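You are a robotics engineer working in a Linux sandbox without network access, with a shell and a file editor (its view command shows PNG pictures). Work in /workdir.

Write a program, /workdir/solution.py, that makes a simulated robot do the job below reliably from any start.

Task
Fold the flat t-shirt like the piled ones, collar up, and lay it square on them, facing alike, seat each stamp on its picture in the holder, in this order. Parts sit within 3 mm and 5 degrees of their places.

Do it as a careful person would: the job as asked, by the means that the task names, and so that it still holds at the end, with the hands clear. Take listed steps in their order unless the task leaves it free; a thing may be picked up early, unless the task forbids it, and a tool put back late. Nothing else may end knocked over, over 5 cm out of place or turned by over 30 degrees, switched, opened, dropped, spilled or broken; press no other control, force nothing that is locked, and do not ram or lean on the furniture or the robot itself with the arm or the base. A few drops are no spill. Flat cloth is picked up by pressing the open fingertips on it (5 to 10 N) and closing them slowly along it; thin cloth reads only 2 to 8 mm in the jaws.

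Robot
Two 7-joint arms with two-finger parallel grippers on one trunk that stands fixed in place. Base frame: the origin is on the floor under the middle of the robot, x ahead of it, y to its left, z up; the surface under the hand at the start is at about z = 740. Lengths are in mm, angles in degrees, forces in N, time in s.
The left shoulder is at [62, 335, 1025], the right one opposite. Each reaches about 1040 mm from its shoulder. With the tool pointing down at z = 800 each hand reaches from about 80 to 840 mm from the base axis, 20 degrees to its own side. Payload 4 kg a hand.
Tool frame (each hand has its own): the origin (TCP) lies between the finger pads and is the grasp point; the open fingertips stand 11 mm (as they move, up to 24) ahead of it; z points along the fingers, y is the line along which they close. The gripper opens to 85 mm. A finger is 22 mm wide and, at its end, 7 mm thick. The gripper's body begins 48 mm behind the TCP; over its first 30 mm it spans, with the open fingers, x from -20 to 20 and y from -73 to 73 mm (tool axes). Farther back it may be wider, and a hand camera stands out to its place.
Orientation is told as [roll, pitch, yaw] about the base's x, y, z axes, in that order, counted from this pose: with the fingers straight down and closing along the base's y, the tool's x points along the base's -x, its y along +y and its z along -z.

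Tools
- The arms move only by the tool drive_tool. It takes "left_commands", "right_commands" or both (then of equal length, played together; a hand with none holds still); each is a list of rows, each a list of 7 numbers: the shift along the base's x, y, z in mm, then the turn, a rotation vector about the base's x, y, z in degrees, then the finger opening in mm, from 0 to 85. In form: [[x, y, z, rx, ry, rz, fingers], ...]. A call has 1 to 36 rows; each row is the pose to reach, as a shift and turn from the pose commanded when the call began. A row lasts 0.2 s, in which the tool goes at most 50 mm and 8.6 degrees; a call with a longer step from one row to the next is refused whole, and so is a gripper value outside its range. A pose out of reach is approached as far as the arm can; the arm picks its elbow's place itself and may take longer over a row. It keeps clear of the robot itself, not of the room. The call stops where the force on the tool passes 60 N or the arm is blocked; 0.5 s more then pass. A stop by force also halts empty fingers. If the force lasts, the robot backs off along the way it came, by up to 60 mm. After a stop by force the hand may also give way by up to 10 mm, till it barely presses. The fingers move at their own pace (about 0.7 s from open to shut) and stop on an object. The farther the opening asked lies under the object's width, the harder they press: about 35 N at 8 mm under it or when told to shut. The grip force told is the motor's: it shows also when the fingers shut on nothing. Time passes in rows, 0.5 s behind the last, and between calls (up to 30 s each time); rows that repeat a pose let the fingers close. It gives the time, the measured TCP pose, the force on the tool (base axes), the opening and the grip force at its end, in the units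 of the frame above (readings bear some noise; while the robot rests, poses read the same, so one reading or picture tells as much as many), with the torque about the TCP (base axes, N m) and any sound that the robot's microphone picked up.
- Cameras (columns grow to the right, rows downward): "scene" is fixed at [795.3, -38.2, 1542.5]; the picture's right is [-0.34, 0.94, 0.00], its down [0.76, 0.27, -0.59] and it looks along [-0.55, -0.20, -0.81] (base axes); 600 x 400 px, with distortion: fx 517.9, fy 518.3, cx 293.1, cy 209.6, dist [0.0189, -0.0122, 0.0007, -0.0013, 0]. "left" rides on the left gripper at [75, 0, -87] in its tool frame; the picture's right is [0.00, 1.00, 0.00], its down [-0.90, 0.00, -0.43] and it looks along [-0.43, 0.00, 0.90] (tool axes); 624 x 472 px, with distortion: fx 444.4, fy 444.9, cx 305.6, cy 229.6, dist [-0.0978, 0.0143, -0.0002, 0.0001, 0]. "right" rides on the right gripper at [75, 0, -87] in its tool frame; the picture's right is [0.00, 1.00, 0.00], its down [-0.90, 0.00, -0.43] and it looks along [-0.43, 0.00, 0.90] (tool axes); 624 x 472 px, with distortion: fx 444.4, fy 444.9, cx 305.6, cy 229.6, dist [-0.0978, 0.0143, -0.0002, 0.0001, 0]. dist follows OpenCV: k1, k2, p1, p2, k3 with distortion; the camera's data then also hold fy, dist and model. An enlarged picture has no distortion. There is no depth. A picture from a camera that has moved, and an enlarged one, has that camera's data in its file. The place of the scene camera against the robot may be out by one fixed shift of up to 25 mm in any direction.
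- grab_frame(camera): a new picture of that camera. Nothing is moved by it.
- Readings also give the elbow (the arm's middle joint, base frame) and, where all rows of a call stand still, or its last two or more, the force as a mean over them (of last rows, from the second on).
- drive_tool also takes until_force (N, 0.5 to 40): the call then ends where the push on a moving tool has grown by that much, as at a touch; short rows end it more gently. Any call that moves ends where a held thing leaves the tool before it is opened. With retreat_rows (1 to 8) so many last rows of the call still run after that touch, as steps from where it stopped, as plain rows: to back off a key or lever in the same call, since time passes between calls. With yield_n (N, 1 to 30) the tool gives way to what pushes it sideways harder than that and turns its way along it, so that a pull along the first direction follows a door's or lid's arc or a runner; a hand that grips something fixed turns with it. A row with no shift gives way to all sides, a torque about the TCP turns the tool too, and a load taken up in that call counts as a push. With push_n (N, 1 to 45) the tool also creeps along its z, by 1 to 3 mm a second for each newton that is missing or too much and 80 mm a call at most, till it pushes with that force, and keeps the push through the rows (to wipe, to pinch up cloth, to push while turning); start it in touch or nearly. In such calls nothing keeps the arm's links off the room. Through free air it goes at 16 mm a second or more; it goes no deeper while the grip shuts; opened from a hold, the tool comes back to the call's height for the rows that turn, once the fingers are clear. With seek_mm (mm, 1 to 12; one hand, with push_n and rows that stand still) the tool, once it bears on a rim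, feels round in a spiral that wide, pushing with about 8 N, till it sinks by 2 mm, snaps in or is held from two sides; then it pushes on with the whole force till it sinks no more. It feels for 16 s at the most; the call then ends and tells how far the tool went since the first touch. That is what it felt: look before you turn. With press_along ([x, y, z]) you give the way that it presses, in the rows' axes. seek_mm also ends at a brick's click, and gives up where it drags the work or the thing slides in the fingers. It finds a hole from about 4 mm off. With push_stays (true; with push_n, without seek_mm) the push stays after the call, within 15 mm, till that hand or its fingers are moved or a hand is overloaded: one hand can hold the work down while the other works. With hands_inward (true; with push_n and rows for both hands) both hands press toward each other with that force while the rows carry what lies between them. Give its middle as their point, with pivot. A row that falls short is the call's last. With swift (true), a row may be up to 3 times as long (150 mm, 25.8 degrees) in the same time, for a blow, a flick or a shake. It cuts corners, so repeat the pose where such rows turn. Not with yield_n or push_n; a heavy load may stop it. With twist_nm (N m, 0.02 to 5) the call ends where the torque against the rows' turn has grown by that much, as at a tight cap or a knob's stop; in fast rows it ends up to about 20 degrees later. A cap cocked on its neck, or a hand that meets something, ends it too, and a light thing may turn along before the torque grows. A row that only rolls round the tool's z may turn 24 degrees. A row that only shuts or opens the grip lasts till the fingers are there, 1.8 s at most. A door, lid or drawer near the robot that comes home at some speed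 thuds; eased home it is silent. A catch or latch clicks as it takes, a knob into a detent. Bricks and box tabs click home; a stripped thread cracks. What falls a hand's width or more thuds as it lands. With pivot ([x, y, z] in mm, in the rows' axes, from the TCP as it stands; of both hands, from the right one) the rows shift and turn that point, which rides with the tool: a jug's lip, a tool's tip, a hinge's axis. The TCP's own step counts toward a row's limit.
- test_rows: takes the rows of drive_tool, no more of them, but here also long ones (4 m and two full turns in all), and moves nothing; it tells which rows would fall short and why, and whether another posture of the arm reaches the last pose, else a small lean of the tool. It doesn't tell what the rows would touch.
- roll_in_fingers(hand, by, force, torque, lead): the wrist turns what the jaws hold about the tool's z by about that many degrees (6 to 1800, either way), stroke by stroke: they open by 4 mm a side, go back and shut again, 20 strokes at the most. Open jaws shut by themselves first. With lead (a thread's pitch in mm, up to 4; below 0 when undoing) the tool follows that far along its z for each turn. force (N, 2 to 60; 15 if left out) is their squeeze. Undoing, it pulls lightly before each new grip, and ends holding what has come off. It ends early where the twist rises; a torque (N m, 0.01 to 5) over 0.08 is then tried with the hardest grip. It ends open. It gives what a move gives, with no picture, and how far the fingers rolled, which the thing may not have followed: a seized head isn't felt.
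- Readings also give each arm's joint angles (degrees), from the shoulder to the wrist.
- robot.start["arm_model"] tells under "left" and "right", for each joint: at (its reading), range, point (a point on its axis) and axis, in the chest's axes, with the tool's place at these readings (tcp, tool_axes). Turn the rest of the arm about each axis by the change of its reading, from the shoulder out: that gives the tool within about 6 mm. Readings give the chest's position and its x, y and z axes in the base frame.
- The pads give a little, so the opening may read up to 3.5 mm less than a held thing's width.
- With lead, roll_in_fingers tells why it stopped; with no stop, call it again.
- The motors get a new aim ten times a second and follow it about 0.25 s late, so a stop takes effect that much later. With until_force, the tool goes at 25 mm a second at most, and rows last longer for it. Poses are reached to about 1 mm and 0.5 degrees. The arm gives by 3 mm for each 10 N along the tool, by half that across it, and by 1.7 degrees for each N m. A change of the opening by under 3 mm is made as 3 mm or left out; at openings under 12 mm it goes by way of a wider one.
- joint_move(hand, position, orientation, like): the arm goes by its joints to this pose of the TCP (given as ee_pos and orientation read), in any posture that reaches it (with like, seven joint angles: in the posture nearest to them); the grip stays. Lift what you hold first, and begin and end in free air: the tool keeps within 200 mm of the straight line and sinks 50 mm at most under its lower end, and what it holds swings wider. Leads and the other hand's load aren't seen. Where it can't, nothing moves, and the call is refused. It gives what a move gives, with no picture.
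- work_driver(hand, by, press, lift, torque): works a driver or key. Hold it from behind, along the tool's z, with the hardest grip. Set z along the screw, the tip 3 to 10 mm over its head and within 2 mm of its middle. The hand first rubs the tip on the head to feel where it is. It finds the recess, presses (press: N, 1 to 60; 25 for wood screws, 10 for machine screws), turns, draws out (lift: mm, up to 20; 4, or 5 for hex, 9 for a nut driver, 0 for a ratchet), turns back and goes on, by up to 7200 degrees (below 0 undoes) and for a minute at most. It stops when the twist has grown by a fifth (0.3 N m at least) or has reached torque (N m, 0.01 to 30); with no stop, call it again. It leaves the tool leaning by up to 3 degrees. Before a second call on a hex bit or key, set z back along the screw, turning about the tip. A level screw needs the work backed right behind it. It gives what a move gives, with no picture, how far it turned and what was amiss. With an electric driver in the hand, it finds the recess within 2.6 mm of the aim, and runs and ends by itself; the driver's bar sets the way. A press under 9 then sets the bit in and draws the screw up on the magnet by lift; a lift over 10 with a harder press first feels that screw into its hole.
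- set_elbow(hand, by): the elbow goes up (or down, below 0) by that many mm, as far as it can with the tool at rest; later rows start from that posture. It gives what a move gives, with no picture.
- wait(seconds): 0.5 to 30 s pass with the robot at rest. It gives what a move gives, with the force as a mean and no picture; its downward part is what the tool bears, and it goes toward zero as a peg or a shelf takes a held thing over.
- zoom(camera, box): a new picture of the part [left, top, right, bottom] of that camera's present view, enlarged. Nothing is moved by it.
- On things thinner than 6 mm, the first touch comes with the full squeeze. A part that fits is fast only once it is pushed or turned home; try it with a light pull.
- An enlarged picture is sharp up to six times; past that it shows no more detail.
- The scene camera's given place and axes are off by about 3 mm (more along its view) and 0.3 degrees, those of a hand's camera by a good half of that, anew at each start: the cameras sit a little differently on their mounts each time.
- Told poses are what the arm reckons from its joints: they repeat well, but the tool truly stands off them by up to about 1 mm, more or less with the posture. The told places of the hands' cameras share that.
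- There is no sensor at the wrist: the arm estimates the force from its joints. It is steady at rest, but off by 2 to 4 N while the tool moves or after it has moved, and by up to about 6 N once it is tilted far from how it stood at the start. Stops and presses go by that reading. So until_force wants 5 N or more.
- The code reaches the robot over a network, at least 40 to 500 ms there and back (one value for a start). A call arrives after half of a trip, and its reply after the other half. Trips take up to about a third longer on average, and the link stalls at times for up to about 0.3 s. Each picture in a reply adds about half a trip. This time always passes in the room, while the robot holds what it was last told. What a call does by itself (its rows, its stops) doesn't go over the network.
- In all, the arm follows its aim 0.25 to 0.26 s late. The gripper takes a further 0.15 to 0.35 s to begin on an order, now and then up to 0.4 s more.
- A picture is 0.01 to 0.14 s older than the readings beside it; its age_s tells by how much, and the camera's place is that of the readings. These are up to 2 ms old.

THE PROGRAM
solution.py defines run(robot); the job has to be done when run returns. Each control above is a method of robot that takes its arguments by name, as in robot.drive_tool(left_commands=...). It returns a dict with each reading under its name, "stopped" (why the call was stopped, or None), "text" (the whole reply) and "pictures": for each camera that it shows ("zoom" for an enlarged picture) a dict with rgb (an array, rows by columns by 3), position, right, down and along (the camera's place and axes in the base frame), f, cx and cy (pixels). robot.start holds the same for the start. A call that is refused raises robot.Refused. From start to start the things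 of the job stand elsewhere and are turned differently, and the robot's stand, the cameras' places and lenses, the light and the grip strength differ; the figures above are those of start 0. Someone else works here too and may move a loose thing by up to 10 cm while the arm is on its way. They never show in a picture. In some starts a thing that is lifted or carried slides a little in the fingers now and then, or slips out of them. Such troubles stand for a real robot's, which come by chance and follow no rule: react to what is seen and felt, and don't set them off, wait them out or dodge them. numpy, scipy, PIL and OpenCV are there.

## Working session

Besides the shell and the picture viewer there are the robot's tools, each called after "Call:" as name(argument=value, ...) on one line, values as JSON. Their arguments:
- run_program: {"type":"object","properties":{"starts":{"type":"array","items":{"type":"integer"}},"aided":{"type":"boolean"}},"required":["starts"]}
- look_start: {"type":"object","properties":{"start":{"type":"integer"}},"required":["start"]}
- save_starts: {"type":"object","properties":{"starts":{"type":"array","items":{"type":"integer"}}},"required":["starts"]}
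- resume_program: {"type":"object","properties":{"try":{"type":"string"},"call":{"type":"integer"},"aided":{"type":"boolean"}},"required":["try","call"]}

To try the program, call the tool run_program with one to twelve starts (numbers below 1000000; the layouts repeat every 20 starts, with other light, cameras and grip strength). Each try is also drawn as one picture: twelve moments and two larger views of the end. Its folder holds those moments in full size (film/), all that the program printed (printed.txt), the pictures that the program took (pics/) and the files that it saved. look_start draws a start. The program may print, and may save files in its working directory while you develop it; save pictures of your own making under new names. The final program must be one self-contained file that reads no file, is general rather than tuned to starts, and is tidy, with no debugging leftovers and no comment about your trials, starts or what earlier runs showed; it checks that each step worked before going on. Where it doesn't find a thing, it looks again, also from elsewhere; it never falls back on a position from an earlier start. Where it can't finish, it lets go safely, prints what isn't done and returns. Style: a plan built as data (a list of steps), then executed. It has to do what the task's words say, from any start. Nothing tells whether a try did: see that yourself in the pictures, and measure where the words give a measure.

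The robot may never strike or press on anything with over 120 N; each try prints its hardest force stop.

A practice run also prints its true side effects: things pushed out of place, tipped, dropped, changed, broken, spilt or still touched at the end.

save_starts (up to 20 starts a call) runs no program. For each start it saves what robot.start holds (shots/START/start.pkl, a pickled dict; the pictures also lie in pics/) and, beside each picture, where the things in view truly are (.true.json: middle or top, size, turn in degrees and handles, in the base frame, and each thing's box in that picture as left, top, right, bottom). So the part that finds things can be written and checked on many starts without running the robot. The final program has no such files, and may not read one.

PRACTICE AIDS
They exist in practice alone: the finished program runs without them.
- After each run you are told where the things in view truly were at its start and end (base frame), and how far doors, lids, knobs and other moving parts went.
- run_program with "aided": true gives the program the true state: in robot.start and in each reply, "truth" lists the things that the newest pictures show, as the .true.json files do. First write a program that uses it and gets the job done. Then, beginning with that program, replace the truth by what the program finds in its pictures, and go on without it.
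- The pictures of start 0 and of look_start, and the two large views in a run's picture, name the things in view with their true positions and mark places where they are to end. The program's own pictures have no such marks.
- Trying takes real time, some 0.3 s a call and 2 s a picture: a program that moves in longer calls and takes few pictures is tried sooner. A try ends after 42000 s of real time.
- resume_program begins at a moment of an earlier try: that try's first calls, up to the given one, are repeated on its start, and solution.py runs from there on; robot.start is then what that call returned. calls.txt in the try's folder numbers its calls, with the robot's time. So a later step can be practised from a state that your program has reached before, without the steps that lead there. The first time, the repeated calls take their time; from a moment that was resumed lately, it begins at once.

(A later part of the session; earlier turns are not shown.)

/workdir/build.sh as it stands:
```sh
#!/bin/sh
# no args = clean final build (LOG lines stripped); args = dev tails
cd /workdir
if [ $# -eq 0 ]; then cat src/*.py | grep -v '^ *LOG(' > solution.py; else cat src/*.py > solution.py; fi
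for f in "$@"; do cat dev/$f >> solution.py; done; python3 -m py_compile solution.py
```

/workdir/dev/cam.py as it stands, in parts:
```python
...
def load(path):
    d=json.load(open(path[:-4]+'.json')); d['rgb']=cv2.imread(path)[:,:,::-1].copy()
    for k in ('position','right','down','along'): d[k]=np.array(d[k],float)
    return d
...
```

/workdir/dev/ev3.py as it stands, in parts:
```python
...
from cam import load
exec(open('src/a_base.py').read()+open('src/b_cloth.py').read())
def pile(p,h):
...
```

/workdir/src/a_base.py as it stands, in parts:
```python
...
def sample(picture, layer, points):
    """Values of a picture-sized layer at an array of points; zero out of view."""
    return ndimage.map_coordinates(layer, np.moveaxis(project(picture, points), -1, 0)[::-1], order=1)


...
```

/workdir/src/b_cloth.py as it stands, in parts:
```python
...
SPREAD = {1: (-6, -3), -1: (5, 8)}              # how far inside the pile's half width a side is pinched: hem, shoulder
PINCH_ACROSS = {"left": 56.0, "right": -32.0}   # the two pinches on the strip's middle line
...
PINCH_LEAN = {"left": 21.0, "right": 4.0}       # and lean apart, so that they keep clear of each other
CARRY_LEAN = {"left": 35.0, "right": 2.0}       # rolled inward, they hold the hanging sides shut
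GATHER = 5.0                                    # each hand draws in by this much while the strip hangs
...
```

Call:
run_program(starts=[266,267,268,269,270,271,272,275,277,280,283,284])

```text
start 266: the program ran to its end; ended at 253 s after 136 calls; force stops 0; side effects: none; picture: runs/036_start266/film.png
truly, at the start (base frame, mm): stamped yellow t-shirt middle [591.0, 140.0, 742.0], its own corners (two of the hem, then the upper outer ends) [[370.0, 320.0, 742.0], [350.0, -13.0, 742.0], [691.0, -119.0, 743.0], [720.0, 385.0, 743.0]], the middle of its top edge [794.0, 128.0, 742.0], 100% lying open; wooden coffee stamp middle [366.0, -186.0, 749.0], turned -71.0 degrees; wooden cup stamp middle [435.0, -152.0, 749.0], turned -93.0 degrees; wooden steam stamp middle [546.0, -167.0, 749.0], turned -73.0 degrees; folded yellow t-shirt middle [458.0, -348.0, 771.0], turned -89.0 degrees; folded yellow t-shirt middle [468.0, -344.0, 750.0], turned -92.0 degrees; blue stamp holder middle [660.0, -350.0, 747.0], turned -90.0 degrees; brown ink cube middle [770.0, -400.0, 749.0], turned -90.0 degrees
truly, at the end (base frame, mm): stamped yellow t-shirt middle [452.0, -349.0, 796.0], its own corners (two of the hem, then the upper outer ends) [[558.0, -284.0, 790.0], [558.0, -369.0, 795.0], [475.0, -300.0, 796.0], [478.0, -398.0, 790.0]], the middle of its top edge [564.0, -334.0, 786.0], 25% lying open; wooden coffee stamp middle [661.0, -351.0, 757.0], turned -90.0 degrees; wooden cup stamp middle [660.0, -413.0, 757.0], turned -90.0 degrees; wooden steam stamp middle [661.0, -288.0, 757.0], turned -90.0 degrees; folded yellow t-shirt middle [458.0, -348.0, 771.0], turned -89.0 degrees; folded yellow t-shirt middle [468.0, -344.0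, 750.0], turned -92.0 degrees; blue stamp holder middle [661.0, -350.0, 747.0], turned -90.0 degrees
done: find the pile and the shirt
done: fold the shirt's left side under
done: fold the shirt's right side under
done: fold the shirt in half onto the pile
laid shirt: edges within 14 mm and size within 15 mm of the pile's, collar 1 mm off its middle
done: check the shirt on the pile
done: take the left hand aside
done: read the pictures in the holder
done: find the stamps
done: seat the stamp of the right pocket
done: seat the stamp of the middle pocket
done: seat the stamp of the left pocket
done: check the stamps in the holder
done: take the hands clear

start 267: the program ran to its end; ended at 237 s after 134 calls; force stops 0; side effects: none; picture: runs/036_start267/film.png
truly, at the start (base frame, mm): stamped yellow t-shirt middle [516.0, 130.0, 742.0], its own corners (two of the hem, then the upper outer ends) [[276.0, 283.0, 742.0], [294.0, -49.0, 742.0], [644.0, -116.0, 743.0], [617.0, 388.0, 743.0]], the middle of its top edge [719.0, 141.0, 742.0], 100% lying open; wooden coffee stamp middle [324.0, -187.0, 749.0], turned -81.0 degrees; wooden cup stamp middle [393.0, -164.0, 749.0], turned -81.0 degrees; wooden steam stamp middle [477.0, -127.0, 749.0], turned -92.0 degrees; folded yellow t-shirt middle [390.0, -349.0, 771.0], turned -88.0 degrees; folded yellow t-shirt middle [400.0, -344.0, 750.0], turned -91.0 degrees; blue stamp holder middle [610.0, -350.0, 747.0], turned -90.0 degrees; brown ink cube middle [720.0, -400.0, 749.0], turned -90.0 degrees
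truly, at the end (base frame, mm): stamped yellow t-shirt middle [384.0, -348.0, 797.0], its own corners (two of the hem, then the upper outer ends) [[486.0, -302.0, 783.0], [489.0, -358.0, 791.0], [414.0, -283.0, 804.0], [436.0, -390.0, 791.0]], the middle of its top edge [490.0, -338.0, 786.0], 25% lying open; wooden coffee stamp middle [612.0, -350.0, 757.0], turned -90.0 degrees; wooden cup stamp middle [610.0, -412.0, 757.0], turned -90.0 degrees; wooden steam stamp middle [611.0, -288.0, 757.0], turned -90.0 degrees; folded yellow t-shirt middle [390.0, -349.0, 771.0], turned -88.0 degrees; folded yellow t-shirt middle [400.0, -344.0, 750.0], turned -91.0 degrees; blue stamp holder middle [611.0, -350.0, 747.0], turned -90.0 degrees; brown ink cube middle [720.0, -400.0, 749.0], turned -90.0 degrees
done: find the pile and the shirt
done: fold the shirt's left side under
done: fold the shirt's right side under
done: fold the shirt in half onto the pile
laid shirt: edges within 10 mm and size within 12 mm of the pile's, collar 4 mm off its middle
done: check the shirt on the pile
done: take the left hand aside
done: read the pictures in the holder
done: find the stamps
done: seat the stamp of the right pocket
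done: seat the stamp of the middle pocket
done: seat the stamp of the left pocket
done: check the stamps in the holder
done: take the hands clear

start 268: the program ran to its end; ended at 263 s after 145 calls; force stops 0; side effects: none; picture: runs/036_start268/film.png
truly, at the start (base frame, mm): stamped yellow t-shirt middle [481.0, 70.0, 742.0], its own corners (two of the hem, then the upper outer ends) [[249.0, 237.0, 742.0], [250.0, -96.0, 742.0], [596.0, -182.0, 743.0], [596.0, 323.0, 743.0]], the middle of its top edge [684.0, 70.0, 742.0], 100% lying open; wooden coffee stamp middle [246.0, -189.0, 749.0], turned -91.0 degrees; wooden cup stamp middle [349.0, -174.0, 749.0], turned -61.0 degrees; wooden steam stamp middle [450.0, -151.0, 749.0], turned -95.0 degrees; folded yellow t-shirt middle [358.0, -347.0, 771.0], turned -94.0 degrees; folded yellow t-shirt middle [368.0, -348.0, 750.0], turned -97.0 degrees; blue stamp holder middle [560.0, -350.0, 747.0], turned -90.0 degrees; brown ink cube middle [670.0, -400.0, 749.0], turned -90.0 degrees
truly, at the end (base frame, mm): stamped yellow t-shirt middle [354.0, -338.0, 797.0], its own corners (two of the hem, then the upper outer ends) [[461.0, -314.0, 790.0], [459.0, -356.0, 794.0], [386.0, -284.0, 800.0], [380.0, -398.0, 791.0]], the middle of its top edge [459.0, -313.0, 794.0], 23% lying open; wooden coffee stamp middle [560.0, -350.0, 757.0], turned -90.0 degrees; wooden cup stamp middle [559.0, -412.0, 757.0], turned -91.0 degrees; wooden steam stamp middle [561.0, -288.0, 757.0], turned -91.0 degrees; folded yellow t-shirt middle [358.0, -347.0, 771.0], turned -94.0 degrees; folded yellow t-shirt middle [368.0, -348.0, 750.0], turned -97.0 degrees; blue stamp holder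 middle [560.0, -350.0, 747.0], turned -90.0 degrees; brown ink cube middle [670.0, -400.0, 749.0], turned -90.0 degrees
done: find the pile and the shirt
done: fold the shirt's left side under
done: fold the shirt's right side under
done: fold the shirt in half onto the pile
laid shirt: edges within 7 mm and size within 10 mm of the pile's, collar 4 mm off its middle
done: check the shirt on the pile
done: take the left hand aside
done: read the pictures in the holder
done: find the stamps
done: seat the stamp of the right pocket
done: seat the stamp of the middle pocket
done: seat the stamp of the left pocket
done: check the stamps in the holder
done: take the hands clear

start 269: the program ran to its end; ended at 237 s after 136 calls; force stops 0; side effects: none; picture: runs/036_start269/film.png
truly, at the start (base frame, mm): stamped yellow t-shirt middle [481.0, 70.0, 742.0], its own corners (two of the hem, then the upper outer ends) [[250.0, 237.0, 742.0], [250.0, -96.0, 742.0], [596.0, -182.0, 743.0], [596.0, 322.0, 743.0]], the middle of its top edge [684.0, 70.0, 742.0], 100% lying open; wooden coffee stamp middle [274.0, -144.0, 749.0], turned -102.0 degrees; wooden cup stamp middle [348.0, -166.0, 749.0], turned -93.0 degrees; wooden steam stamp middle [461.0, -179.0, 749.0], turned -79.0 degrees; blue stamp holder middle [560.0, -350.0, 747.0], turned -90.0 degrees; folded yellow t-shirt middle [347.0, -354.0, 771.0], turned -87.0 degrees; folded yellow t-shirt middle [359.0, -348.0, 750.0], turned -89.0 degrees; brown ink cube middle [670.0, -400.0, 749.0], turned -90.0 degrees
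truly, at the end (base frame, mm): stamped yellow t-shirt middle [346.0, -352.0, 797.0], its own corners (two of the hem, then the upper outer ends) [[443.0, -318.0, 786.0], [452.0, -349.0, 790.0], [369.0, -310.0, 800.0], [385.0, -380.0, 790.0]], the middle of its top edge [457.0, -341.0, 789.0], 24% lying open; wooden coffee stamp middle [559.0, -350.0, 757.0], turned -90.0 degrees; wooden cup stamp middle [559.0, -412.0, 757.0], turned -90.0 degrees; wooden steam stamp middle [560.0, -289.0, 757.0], turned -90.0 degrees; folded yellow t-shirt middle [347.0, -354.0, 771.0], turned -87.0 degrees; folded yellow t-shirt middle [359.0, -348.0, 750.0], turned -89.0 degrees; blue stamp holder middle [560.0, -350.0, 747.0], turned -90.0 degrees; brown ink cube middle [670.0, -400.0, 749.0], turned -90.0 degrees
done: find the pile and the shirt
done: fold the shirt's left side under
done: fold the shirt's right side under
done: fold the shirt in half onto the pile
laid shirt: edges within 14 mm and size within 19 mm of the pile's, collar 2 mm off its middle
done: check the shirt on the pile
done: take the left hand aside
done: read the pictures in the holder
done: find the stamps
done: seat the stamp of the right pocket
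done: seat the stamp of the middle pocket
done: seat the stamp of the left pocket
done: check the stamps in the holder
done: take the hands clear

start 270: the program ran to its end; ended at 294 s after 151 calls; force stops 0; side effects: none; picture: runs/036_start270/film.png
truly, at the start (base frame, mm): stamped yellow t-shirt middle [581.0, 70.0, 742.0], its own corners (two of the hem, then the upper outer ends) [[350.0, 237.0, 742.0], [350.0, -96.0, 742.0], [696.0, -182.0, 743.0], [696.0, 322.0, 743.0]], the middle of its top edge [784.0, 70.0, 742.0], 100% lying open; wooden coffee stamp middle [348.0, -139.0, 749.0], turned -85.0 degrees; wooden cup stamp middle [425.0, -146.0, 749.0], turned -100.0 degrees; wooden steam stamp middle [543.0, -186.0, 749.0], turned -110.0 degrees; folded yellow t-shirt middle [447.0, -357.0, 771.0], turned -91.0 degrees; folded yellow t-shirt middle [457.0, -356.0, 750.0], turned -94.0 degrees; blue stamp holder middle [660.0, -350.0, 747.0], turned -90.0 degrees; brown ink cube middle [770.0, -400.0, 749.0], turned -90.0 degrees
truly, at the end (base frame, mm): stamped yellow t-shirt middle [445.0, -352.0, 797.0], its own corners (two of the hem, then the upper outer ends) [[541.0, -348.0, 794.0], [547.0, -369.0, 795.0], [471.0, -295.0, 793.0], [479.0, -378.0, 792.0]], the middle of its top edge [556.0, -339.0, 786.0], 24% lying open; wooden coffee stamp middle [660.0, -350.0, 757.0], turned -90.0 degrees; wooden cup stamp middle [660.0, -412.0, 757.0], turned -90.0 degrees; wooden steam stamp middle [660.0, -288.0, 757.0], turned -90.0 degrees; folded yellow t-shirt middle [447.0, -357.0, 771.0], turned -91.0 degrees; folded yellow t-shirt middle [457.0, -356.0, 750.0], turned -94.0 degrees; blue stamp holder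 middle [660.0, -350.0, 747.0], turned -90.0 degrees
done: find the pile and the shirt
done: fold the shirt's left side under
done: fold the shirt's right side under
done: fold the shirt in half onto the pile
laid shirt: edges within 12 mm and size within 14 mm of the pile's, collar 16 mm off its middle
done: check the shirt on the pile
done: take the left hand aside
done: read the pictures in the holder
done: find the stamps
trying again: the fingers missed the stamp
done: seat the stamp of the right pocket
done: seat the stamp of the middle pocket
done: seat the stamp of the left pocket
done: check the stamps in the holder
done: take the hands clear

start 271: the program ran to its end; ended at 260 s after 147 calls; force stops 0; side effects: none; picture: runs/036_start271/film.png
truly, at the start (base frame, mm): stamped yellow t-shirt middle [481.0, 20.0, 742.0], its own corners (two of the hem, then the upper outer ends) [[249.0, 187.0, 742.0], [250.0, -146.0, 742.0], [596.0, -232.0, 743.0], [596.0, 273.0, 743.0]], the middle of its top edge [684.0, 20.0, 742.0], 100% lying open; wooden coffee stamp middle [288.0, -182.0, 749.0], turned -112.0 degrees; wooden cup stamp middle [368.0, -222.0, 749.0], turned -92.0 degrees; wooden steam stamp middle [451.0, -185.0, 749.0], turned -74.0 degrees; folded yellow t-shirt middle [355.0, -395.0, 771.0], turned -93.0 degrees; folded yellow t-shirt middle [365.0, -395.0, 750.0], turned -96.0 degrees; blue stamp holder middle [560.0, -400.0, 747.0], turned -90.0 degrees; brown ink cube middle [670.0, -450.0, 749.0], turned -90.0 degrees
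truly, at the end (base frame, mm): stamped yellow t-shirt middle [352.0, -386.0, 798.0], its own corners (two of the hem, then the upper outer ends) [[464.0, -351.0, 793.0], [450.0, -406.0, 792.0], [393.0, -346.0, 805.0], [385.0, -440.0, 794.0]], the middle of its top edge [461.0, -377.0, 794.0], 23% lying open; wooden coffee stamp middle [560.0, -400.0, 757.0], turned -90.0 degrees; wooden cup stamp middle [560.0, -461.0, 757.0], turned -90.0 degrees; wooden steam stamp middle [560.0, -338.0, 757.0], turned -90.0 degrees; folded yellow t-shirt middle [355.0, -395.0, 771.0], turned -93.0 degrees; folded yellow t-shirt middle [365.0, -395.0, 750.0], turned -96.0 degrees; blue stamp holder middle [560.0, -400.0, 747.0], turned -90.0 degrees; brown ink cube middle [670.0, -450.0, 749.0], turned -90.0 degrees
done: find the pile and the shirt
done: fold the shirt's left side under
done: fold the shirt's right side under
done: fold the shirt in half onto the pile
laid shirt: edges within 9 mm and size within 10 mm of the pile's, collar 3 mm off its middle
done: check the shirt on the pile
done: take the left hand aside
done: read the pictures in the holder
done: find the stamps
done: seat the stamp of the right pocket
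done: seat the stamp of the middle pocket
done: seat the stamp of the left pocket
done: check the stamps in the holder
done: take the hands clear

start 272: the program ran to its end; ended at 253 s after 145 calls; force stops 0; side effects: none; picture: runs/036_start272/film.png
truly, at the start (base frame, mm): stamped yellow t-shirt middle [512.0, 135.0, 742.0], its own corners (two of the hem, then the upper outer ends) [[293.0, 317.0, 742.0], [270.0, -15.0, 742.0], [609.0, -125.0, 743.0], [644.0, 378.0, 743.0]], the middle of its top edge [714.0, 120.0, 742.0], 100% lying open; wooden coffee stamp middle [266.0, -190.0, 749.0], turned -83.0 degrees; wooden cup stamp middle [365.0, -167.0, 749.0], turned -83.0 degrees; wooden steam stamp middle [444.0, -188.0, 749.0], turned -105.0 degrees; folded yellow t-shirt middle [363.0, -362.0, 771.0], turned -90.0 degrees; blue stamp holder middle [560.0, -350.0, 747.0], turned -90.0 degrees; folded yellow t-shirt middle [373.0, -359.0, 750.0], turned -93.0 degrees; brown ink cube middle [670.0, -400.0, 749.0], turned -90.0 degrees
truly, at the end (base frame, mm): stamped yellow t-shirt middle [360.0, -362.0, 797.0], its own corners (two of the hem, then the upper outer ends) [[462.0, -323.0, 787.0], [443.0, -370.0, 793.0], [397.0, -316.0, 798.0], [397.0, -407.0, 793.0]], the middle of its top edge [470.0, -376.0, 785.0], 25% lying open; wooden coffee stamp middle [560.0, -350.0, 757.0], turned -90.0 degrees; wooden cup stamp middle [560.0, -412.0, 757.0], turned -90.0 degrees; wooden steam stamp middle [560.0, -288.0, 757.0], turned -90.0 degrees; folded yellow t-shirt middle [363.0, -362.0, 771.0], turned -90.0 degrees; folded yellow t-shirt middle [373.0, -359.0, 750.0], turned -93.0 degrees; blue stamp holder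 middle [560.0, -350.0, 747.0], turned -90.0 degrees; brown ink cube middle [670.0, -400.0, 749.0], turned -90.0 degrees
done: find the pile and the shirt
done: fold the shirt's left side under
done: fold the shirt's right side under
done: fold the shirt in half onto the pile
laid shirt: edges within 8 mm and size within 7 mm of the pile's, collar 9 mm off its middle
done: check the shirt on the pile
done: take the left hand aside
done: read the pictures in the holder
done: find the stamps
done: seat the stamp of the right pocket
done: seat the stamp of the middle pocket
done: seat the stamp of the left pocket
done: check the stamps in the holder
done: take the hands clear

start 275: the program ran to its end; ended at 300 s after 182 calls; force stops 0; side effects: none; picture: runs/036_start275/film.png
truly, at the start (base frame, mm): stamped yellow t-shirt middle [465.0, 82.0, 742.0], its own corners (two of the hem, then the upper outer ends) [[219.0, 226.0, 742.0], [250.0, -105.0, 742.0], [601.0, -159.0, 743.0], [556.0, 343.0, 743.0]], the middle of its top edge [667.0, 100.0, 742.0], 100% lying open; wooden coffee stamp middle [256.0, -214.0, 749.0], turned -87.0 degrees; wooden cup stamp middle [361.0, -210.0, 749.0], turned -103.0 degrees; wooden steam stamp middle [461.0, -181.0, 749.0], turned -89.0 degrees; folded yellow t-shirt middle [365.0, -405.0, 771.0], turned -89.0 degrees; folded yellow t-shirt middle [375.0, -400.0, 750.0], turned -91.0 degrees; blue stamp holder middle [560.0, -400.0, 747.0], turned -90.0 degrees; brown ink cube middle [670.0, -450.0, 749.0], turned -90.0 degrees
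truly, at the end (base frame, mm): stamped yellow t-shirt middle [362.0, -401.0, 796.0], its own corners (two of the hem, then the upper outer ends) [[455.0, -345.0, 785.0], [455.0, -406.0, 787.0], [399.0, -348.0, 799.0], [408.0, -427.0, 790.0]], the middle of its top edge [474.0, -409.0, 783.0], 25% lying open; wooden coffee stamp middle [561.0, -400.0, 757.0], turned -90.0 degrees; wooden cup stamp middle [561.0, -462.0, 757.0], turned -90.0 degrees; wooden steam stamp middle [561.0, -339.0, 757.0], turned -90.0 degrees; folded yellow t-shirt middle [365.0, -405.0, 771.0], turned -89.0 degrees; folded yellow t-shirt middle [375.0, -400.0, 750.0], turned -91.0 degrees; blue stamp holder middle [561.0, -400.0, 747.0], turned -90.0 degrees; brown ink cube middle [670.0, -450.0, 749.0], turned -90.0 degrees
done: find the pile and the shirt
done: fold the shirt's left side under
done: fold the shirt's right side under
done: fold the shirt in half onto the pile
laid shirt: edges within 11 mm and size within 14 mm of the pile's, collar 5 mm off its middle
done: check the shirt on the pile
done: take the left hand aside
done: read the pictures in the holder
done: find the stamps
done: seat the stamp of the right pocket
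trying again: a move ended early: stopped in row 8 (right hand): the held thing left the tool; the commanded pose is now the measured one
done: seat the stamp of the middle pocket
done: seat the stamp of the left pocket
done: check the stamps in the holder
done: take the hands clear

start 277: the program ran to its end; ended at 265 s after 134 calls; force stops 0; side effects: none; picture: runs/036_start277/film.png
truly, at the start (base frame, mm): stamped yellow t-shirt middle [539.0, 114.0, 742.0], its own corners (two of the hem, then the upper outer ends) [[306.0, 279.0, 742.0], [309.0, -54.0, 742.0], [656.0, -137.0, 743.0], [652.0, 367.0, 743.0]], the middle of its top edge [742.0, 115.0, 742.0], 100% lying open; wooden coffee stamp middle [343.0, -136.0, 749.0], turned -94.0 degrees; wooden cup stamp middle [422.0, -149.0, 749.0], turned -99.0 degrees; wooden steam stamp middle [521.0, -195.0, 749.0], turned -83.0 degrees; folded yellow t-shirt middle [465.0, -352.0, 771.0], turned -91.0 degrees; folded yellow t-shirt middle [475.0, -350.0, 750.0], turned -94.0 degrees; blue stamp holder middle [660.0, -350.0, 747.0], turned -90.0 degrees; brown ink cube middle [770.0, -400.0, 749.0], turned -90.0 degrees
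truly, at the end (base frame, mm): stamped yellow t-shirt middle [460.0, -351.0, 796.0], its own corners (two of the hem, then the upper outer ends) [[568.0, -287.0, 789.0], [558.0, -379.0, 797.0], [492.0, -300.0, 795.0], [485.0, -401.0, 790.0]], the middle of its top edge [567.0, -339.0, 785.0], 25% lying open; wooden coffee stamp middle [661.0, -350.0, 757.0], turned -90.0 degrees; wooden cup stamp middle [660.0, -412.0, 757.0], turned -90.0 degrees; wooden steam stamp middle [661.0, -289.0, 757.0], turned -90.0 degrees; folded yellow t-shirt middle [465.0, -352.0, 771.0], turned -91.0 degrees; folded yellow t-shirt middle [475.0, -350.0, 750.0], turned -94.0 degrees; blue stamp holder middle [661.0, -350.0, 747.0], turned -90.0 degrees
done: find the pile and the shirt
done: fold the shirt's left side under
done: fold the shirt's right side under
done: fold the shirt in half onto the pile
laid shirt: edges within 11 mm and size within 8 mm of the pile's, collar 1 mm off its middle
done: check the shirt on the pile
done: take the left hand aside
done: read the pictures in the holder
done: find the stamps
done: seat the stamp of the right pocket
done: seat the stamp of the middle pocket
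done: seat the stamp of the left pocket
done: check the stamps in the holder
done: take the hands clear

start 280: the program ran to its end; ended at 324 s after 196 calls; force stops 0; side effects: none; picture: runs/036_start280/film.png
truly, at the start (base frame, mm): stamped yellow t-shirt middle [465.0, 134.0, 742.0], its own corners (two of the hem, then the upper outer ends) [[227.0, 291.0, 742.0], [240.0, -41.0, 742.0], [590.0, -113.0, 743.0], [569.0, 391.0, 743.0]], the middle of its top edge [668.0, 143.0, 742.0], 100% lying open; wooden coffee stamp middle [284.0, -156.0, 749.0], turned -69.0 degrees; wooden cup stamp middle [356.0, -164.0, 749.0], turned -75.0 degrees; wooden steam stamp middle [457.0, -136.0, 749.0], turned -107.0 degrees; folded yellow t-shirt middle [352.0, -352.0, 771.0], turned -93.0 degrees; folded yellow t-shirt middle [362.0, -353.0, 750.0], turned -96.0 degrees; blue stamp holder middle [560.0, -350.0, 747.0], turned -90.0 degrees; brown ink cube middle [670.0, -400.0, 749.0], turned -90.0 degrees
truly, at the end (base frame, mm): stamped yellow t-shirt middle [351.0, -355.0, 796.0], its own corners (two of the hem, then the upper outer ends) [[450.0, -336.0, 786.0], [442.0, -381.0, 789.0], [392.0, -315.0, 795.0], [380.0, -399.0, 799.0]], the middle of its top edge [459.0, -365.0, 783.0], 24% lying open; wooden coffee stamp middle [560.0, -350.0, 757.0], turned -89.0 degrees; wooden cup stamp middle [560.0, -412.0, 757.0], turned -90.0 degrees; wooden steam stamp middle [559.0, -288.0, 757.0], turned -90.0 degrees; folded yellow t-shirt middle [352.0, -352.0, 771.0], turned -93.0 degrees; folded yellow t-shirt middle [362.0, -353.0, 750.0], turned -96.0 degrees; blue stamp holder middle [560.0, -350.0, 747.0], turned -90.0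 degrees; brown ink cube middle [670.0, -400.0, 749.0], turned -90.0 degrees
done: find the pile and the shirt
done: fold the shirt's left side under
done: fold the shirt's right side under
done: fold the shirt in half onto the pile
laid shirt: edges within 7 mm and size within 4 mm of the pile's, collar 2 mm off its middle
done: check the shirt on the pile
done: take the left hand aside
done: read the pictures in the holder
done: find the stamps
done: seat the stamp of the right pocket
trying again: the fingers missed the stamp
trying again: a move ended early: stopped in row 16 (right hand): the held thing left the tool; the commanded pose is now the measured one
done: seat the stamp of the middle pocket
trying again: a move ended early: stopped in row 7 (right hand): the held thing left the tool; the commanded pose is now the measured one
done: seat the stamp of the left pocket
done: check the stamps in the holder
done: take the hands clear

start 283: the program ran to its end; ended at 248 s after 136 calls; force stops 0; side effects: none; picture: runs/036_start283/film.png
truly, at the start (base frame, mm): stamped yellow t-shirt middle [618.0, 115.0, 742.0], its own corners (two of the hem, then the upper outer ends) [[382.0, 276.0, 742.0], [391.0, -57.0, 742.0], [739.0, -134.0, 742.0], [726.0, 371.0, 743.0]], the middle of its top edge [821.0, 121.0, 742.0], 100% lying open; wooden coffee stamp middle [372.0, -184.0, 749.0], turned -123.0 degrees; wooden cup stamp middle [460.0, -173.0, 749.0], turned -106.0 degrees; wooden steam stamp middle [550.0, -175.0, 749.0], turned -62.0 degrees; folded yellow t-shirt middle [465.0, -355.0, 771.0], turned -89.0 degrees; folded yellow t-shirt middle [475.0, -350.0, 750.0], turned -91.0 degrees; blue stamp holder middle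 [660.0, -350.0, 747.0], turned -90.0 degrees; brown ink cube middle [770.0, -400.0, 749.0], turned -90.0 degrees
truly, at the end (base frame, mm): stamped yellow t-shirt middle [460.0, -356.0, 796.0], its own corners (two of the hem, then the upper outer ends) [[560.0, -334.0, 787.0], [565.0, -378.0, 790.0], [489.0, -291.0, 794.0], [490.0, -376.0, 802.0]], the middle of its top edge [567.0, -349.0, 784.0], 26% lying open; wooden coffee stamp middle [659.0, -350.0, 757.0], turned -90.0 degrees; wooden cup stamp middle [660.0, -412.0, 757.0], turned -90.0 degrees; wooden steam stamp middle [661.0, -288.0, 757.0], turned -90.0 degrees; folded yellow t-shirt middle [465.0, -355.0, 771.0], turned -89.0 degrees; folded yellow t-shirt middle [475.0, -350.0, 750.0], turned -91.0 degrees; blue stamp holder middle [660.0, -350.0, 747.0], turned -90.0 degrees
done: find the pile and the shirt
done: fold the shirt's left side under
done: fold the shirt's right side under
done: fold the shirt in half onto the pile
laid shirt: edges within 11 mm and size within 11 mm of the pile's, collar 1 mm off its middle
done: check the shirt on the pile
done: take the left hand aside
done: read the pictures in the holder
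done: find the stamps
done: seat the stamp of the right pocket
done: seat the stamp of the middle pocket
done: seat the stamp of the left pocket
done: check the stamps in the holder
done: take the hands clear

start 284: the program ran to its end; ended at 334 s after 185 calls; force stops 0; side effects: none; picture: runs/036_start284/film.png
truly, at the start (base frame, mm): stamped yellow t-shirt middle [490.0, 140.0, 742.0], its own corners (two of the hem, then the upper outer ends) [[258.0, 306.0, 742.0], [259.0, -27.0, 742.0], [606.0, -112.0, 743.0], [604.0, 393.0, 743.0]], the middle of its top edge [693.0, 141.0, 742.0], 100% lying open; wooden coffee stamp middle [259.0, -128.0, 749.0], turned -92.0 degrees; wooden cup stamp middle [374.0, -185.0, 749.0], turned -91.0 degrees; wooden steam stamp middle [454.0, -160.0, 749.0], turned -83.0 degrees; blue stamp holder middle [560.0, -350.0, 747.0], turned -90.0 degrees; folded yellow t-shirt middle [359.0, -355.0, 771.0], turned -84.0 degrees; folded yellow t-shirt middle [371.0, -347.0, 750.0], turned -87.0 degrees; brown ink cube middle [670.0, -400.0, 749.0], turned -90.0 degrees
truly, at the end (base frame, mm): stamped yellow t-shirt middle [356.0, -356.0, 796.0], its own corners (two of the hem, then the upper outer ends) [[459.0, -324.0, 787.0], [454.0, -383.0, 789.0], [401.0, -308.0, 806.0], [397.0, -392.0, 792.0]], the middle of its top edge [465.0, -347.0, 783.0], 27% lying open; wooden coffee stamp middle [560.0, -351.0, 757.0], turned -89.0 degrees; wooden cup stamp middle [560.0, -412.0, 757.0], turned -90.0 degrees; wooden steam stamp middle [560.0, -288.0, 757.0], turned -89.0 degrees; folded yellow t-shirt middle [359.0, -355.0, 771.0], turned -84.0 degrees; folded yellow t-shirt middle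 [371.0, -347.0, 750.0], turned -87.0 degrees; blue stamp holder middle [560.0, -350.0, 747.0], turned -90.0 degrees; brown ink cube middle [670.0, -400.0, 749.0], turned -90.0 degrees
done: find the pile and the shirt
done: fold the shirt's left side under
done: fold the shirt's right side under
done: fold the shirt in half onto the pile
laid shirt: edges within 10 mm and size within 13 mm of the pile's, collar 2 mm off its middle
done: check the shirt on the pile
done: take the left hand aside
done: read the pictures in the holder
done: find the stamps
trying again: a move ended early: stopped in row 15 (right hand): the held thing left the tool; the commanded pose is now the measured one
done: seat the stamp of the right pocket
trying again: a move ended early: stopped in row 12 (right hand): the held thing left the tool; the commanded pose is now the measured one
done: seat the stamp of the middle pocket
done: seat the stamp of the left pocket
done: check the stamps in the holder
done: take the hands clear
```

```bash
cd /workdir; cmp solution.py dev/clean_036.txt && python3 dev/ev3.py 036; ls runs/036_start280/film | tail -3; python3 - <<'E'
import cv2,glob,numpy as np,sys
sys.path.insert(0,'dev')
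from cam import load
exec(open('src/a_base.py').read())
H={266:(660,-350),267:(610,-350),268:(560,-350),269:(560,-350),270:(660,-350),271:(560,-400),272:(560,-350),275:(560,-400),277:(660,-350),280:(560,-350),283:(660,-350),284:(560,-350)}
T=[]
for s,(x,y) in H.items():
    fs=sorted(glob.glob(f'runs/036_start{s}/pics/*_right.png')+glob.glob(f'runs/036_start{s}/pics/*_zoom.png'))
    p=load(fs[-1]); u,v=np.meshgrid(np.arange(x+50,x-50,-.5),np.arange(y+110,y-110,-.5),indexing='ij')
    P=np.stack([u,v,np.full(u.shape,766.)],-1)
    im=np.stack([sample(p,p['rgb'][...,c].astype(np.float32),P) for c in range(3)],-1)
    im=np.clip(im*220/np.percentile(im,97),0,255).astype(np.uint8).copy(); cv2.putText(im,str(s),(2,14),0,.5,(255,0,0),1); T.append(im)
cv2.imwrite('dev/h.jpg',np.vstack([np.hstack(T[i:i+3]) for i in range(0,12,3)])[...,::-1],[1,88])
E
```

```text
266   L1 90 | L  80 R  84 W 164 | flare  11  13 | max 185 min 168 len 239 | v  95  -90 u -2 14 | col  -1 ang  2.9
267   L1 89 | L  76 R  85 W 162 | flare  12  15 | max 190 min 163 len 237 | v 102  -89 u -5  9 | col  -4 ang  4.1
268   L1 87 | L  77 R  89 W 166 | flare   6  13 | max 176 min 165 len 238 | v  90  -86 u -3  7 | col   4 ang  0.1
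269   L1 90 | L  83 R  81 W 165 | flare   4  15 | max 182 min 167 len 247 | v  91  -91 u -6 14 | col   2 ang  1.9
270   L1 87 | L  71 R  92 W 162 | flare  -0  18 | max 178 min 159 len 239 | v  94  -84 u -3 12 | col  16 ang  0.9
271   L1 85 | L  65 R  92 W 157 | flare  11   3 | max 174 min 160 len 232 | v  91  -84 u -3  5 | col   3 ang  1.3
272   L1 88 | L  89 R  80 W 168 | flare  14   5 | max 184 min 167 len 234 | v  90  -95 u -1  8 | col  -9 ang -0.8
275   L1 93 | L  87 R  80 W 167 | flare  16  10 | max 192 min 165 len 240 | v  98  -94 u -4 11 | col  -5 ang -0.1
277   L1 86 | L  77 R  90 W 166 | flare  15   8 | max 190 min 164 len 234 | v 102  -88 u -1  8 | col  -1 ang  3.4
280   L1 83 | L  78 R  81 W 160 | flare  14  11 | max 185 min 165 len 231 | v  88  -97 u  2  7 | col   2 ang -2.8
283   L1 92 | L  96 R  79 W 175 | flare  -3  14 | max 187 min 170 len 237 | v  94  -94 u -1 11 | col   1 ang  2.0
284   L1 90 | L  90 R  88 W 177 | flare   6  10 | max 196 min 175 len 232 | v  94 -102 u  1  7 | col   2 ang -1.7
036 mean [ 88.3  80.8  85.  165.8   8.8  11.3 185.1 165.6 236.7  93.9 -91.2  -2.2   9.4   0.8   0.9]
036 sd   [2.9 8.3 4.7 5.6 5.9 4.1 6.4 4.3 4.3 4.4 5.2 2.3 2.9 5.8 2. ]
09_247s.png
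10_291s.png
11_324s.png
```

View /workdir/dev/m.jpg

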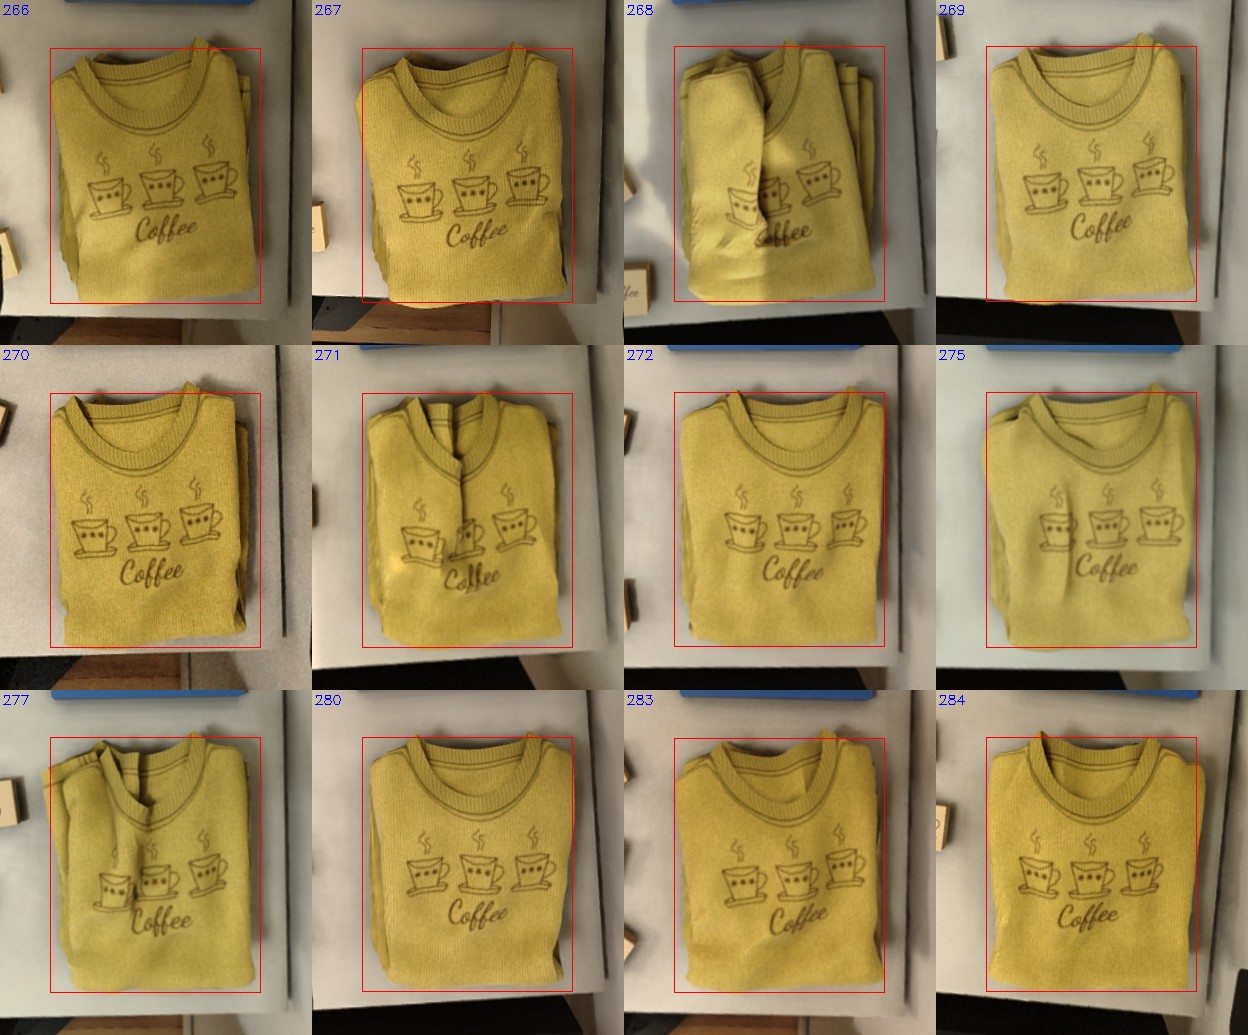

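View /workdir/dev/h.jpg

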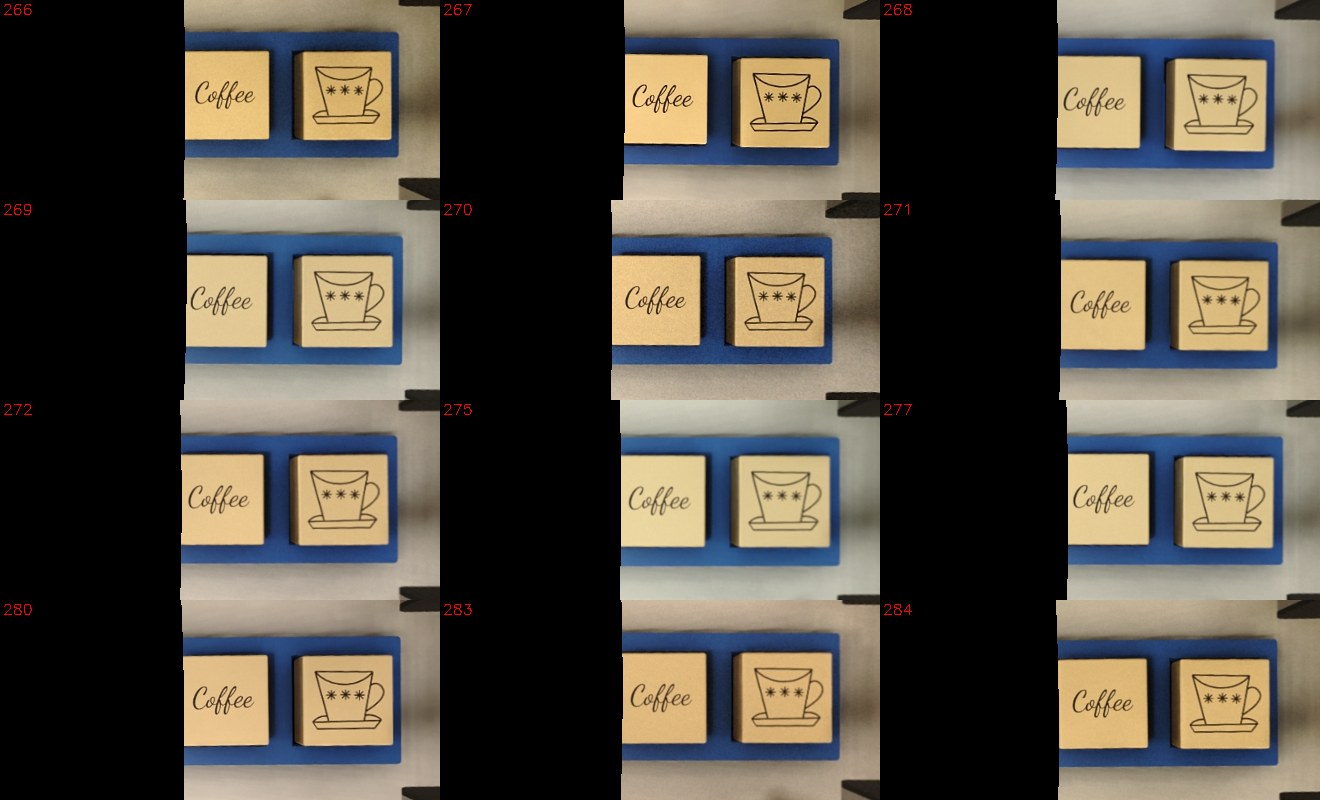

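```bash
cd /workdir; python3 - <<'E'
import cv2,numpy as np
im=cv2.imread('dev/s.jpg'); h=im.shape[0]//2
cv2.imwrite('dev/h.jpg',np.vstack([im[:300],im[h:h+300]]),[1,90])
E
ls runs/036_start268/film runs/036_start271/film runs/036_start277/film | tr '\n' ' '; for s in 268 271 277 266; do grep -n "push_n" runs/036_start$s/calls.txt | cut -c1-60 | head -5; done; sed -n 40,52p runs/036_start268/calls.txt | cut -c1-200
```

```text
runs/036_start268/film: 00_0s.png 01_27s.png 02_47s.png 03_60s.png 04_80s.png 05_98s.png 06_128s.png 07_152s.png 08_179s.png 09_200s.png 10_236s.png 11_263s.png  runs/036_start271/film: 00_0s.png 01_27s.png 02_43s.png 03_57s.png 04_76s.png 05_95s.png 06_123s.png 07_147s.png 08_174s.png 09_195s.png 10_230s.png 11_260s.png  runs/036_start277/film: 00_0s.png 01_30s.png 02_47s.png 03_66s.png 04_92s.png 05_105s.png 06_136s.png 07_151s.png 08_177s.png 09_213s.png 10_238s.png 11_265s.png 40 93.8 s grab_frame
41 98.3 s drive_tool
42 100.9 s drive_tool
43 101.0 s grab_frame
44 101.3 s grab_frame
45 102.8 s drive_tool
46 112.5 s drive_tool
47 116.3 s drive_tool
48 120.3 s drive_tool
49 123.2 s drive_tool
50 125.8 s drive_tool
51 127.8 s drive_tool
52 129.1 s drive_tool
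```

View /workdir/dev/h.jpg

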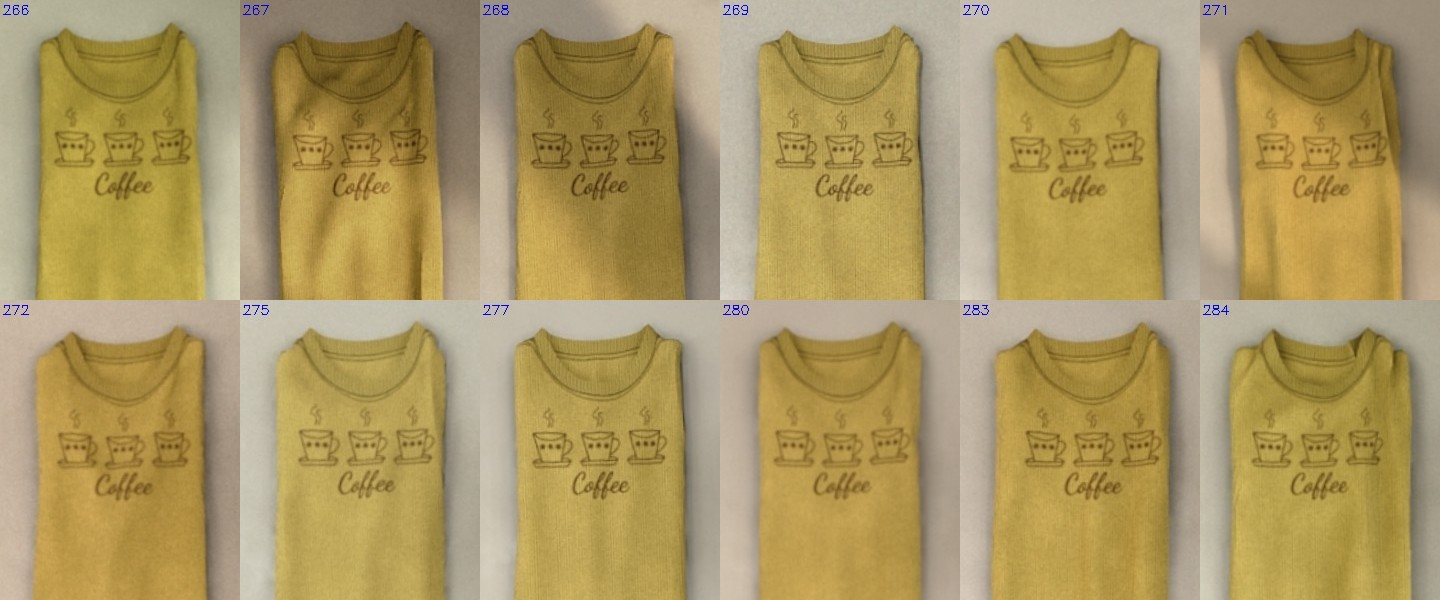

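```bash
cd /workdir && cat > dev/v.py <<'E'

KINDS=dict(T=dict(SPREAD={-1:(7,10)},GATHER=4.,PINCH_ACROSS=dict(left=50.,right=-38.),PINCH_LEAN=dict(left=21.,right=4.),CARRY_LEAN=dict(left=28.,right=6.)))
VARIANTS={}; DEFAULT='T'
E
./build.sh dbg.py v.py t11.py
```

```text
(no output)
```

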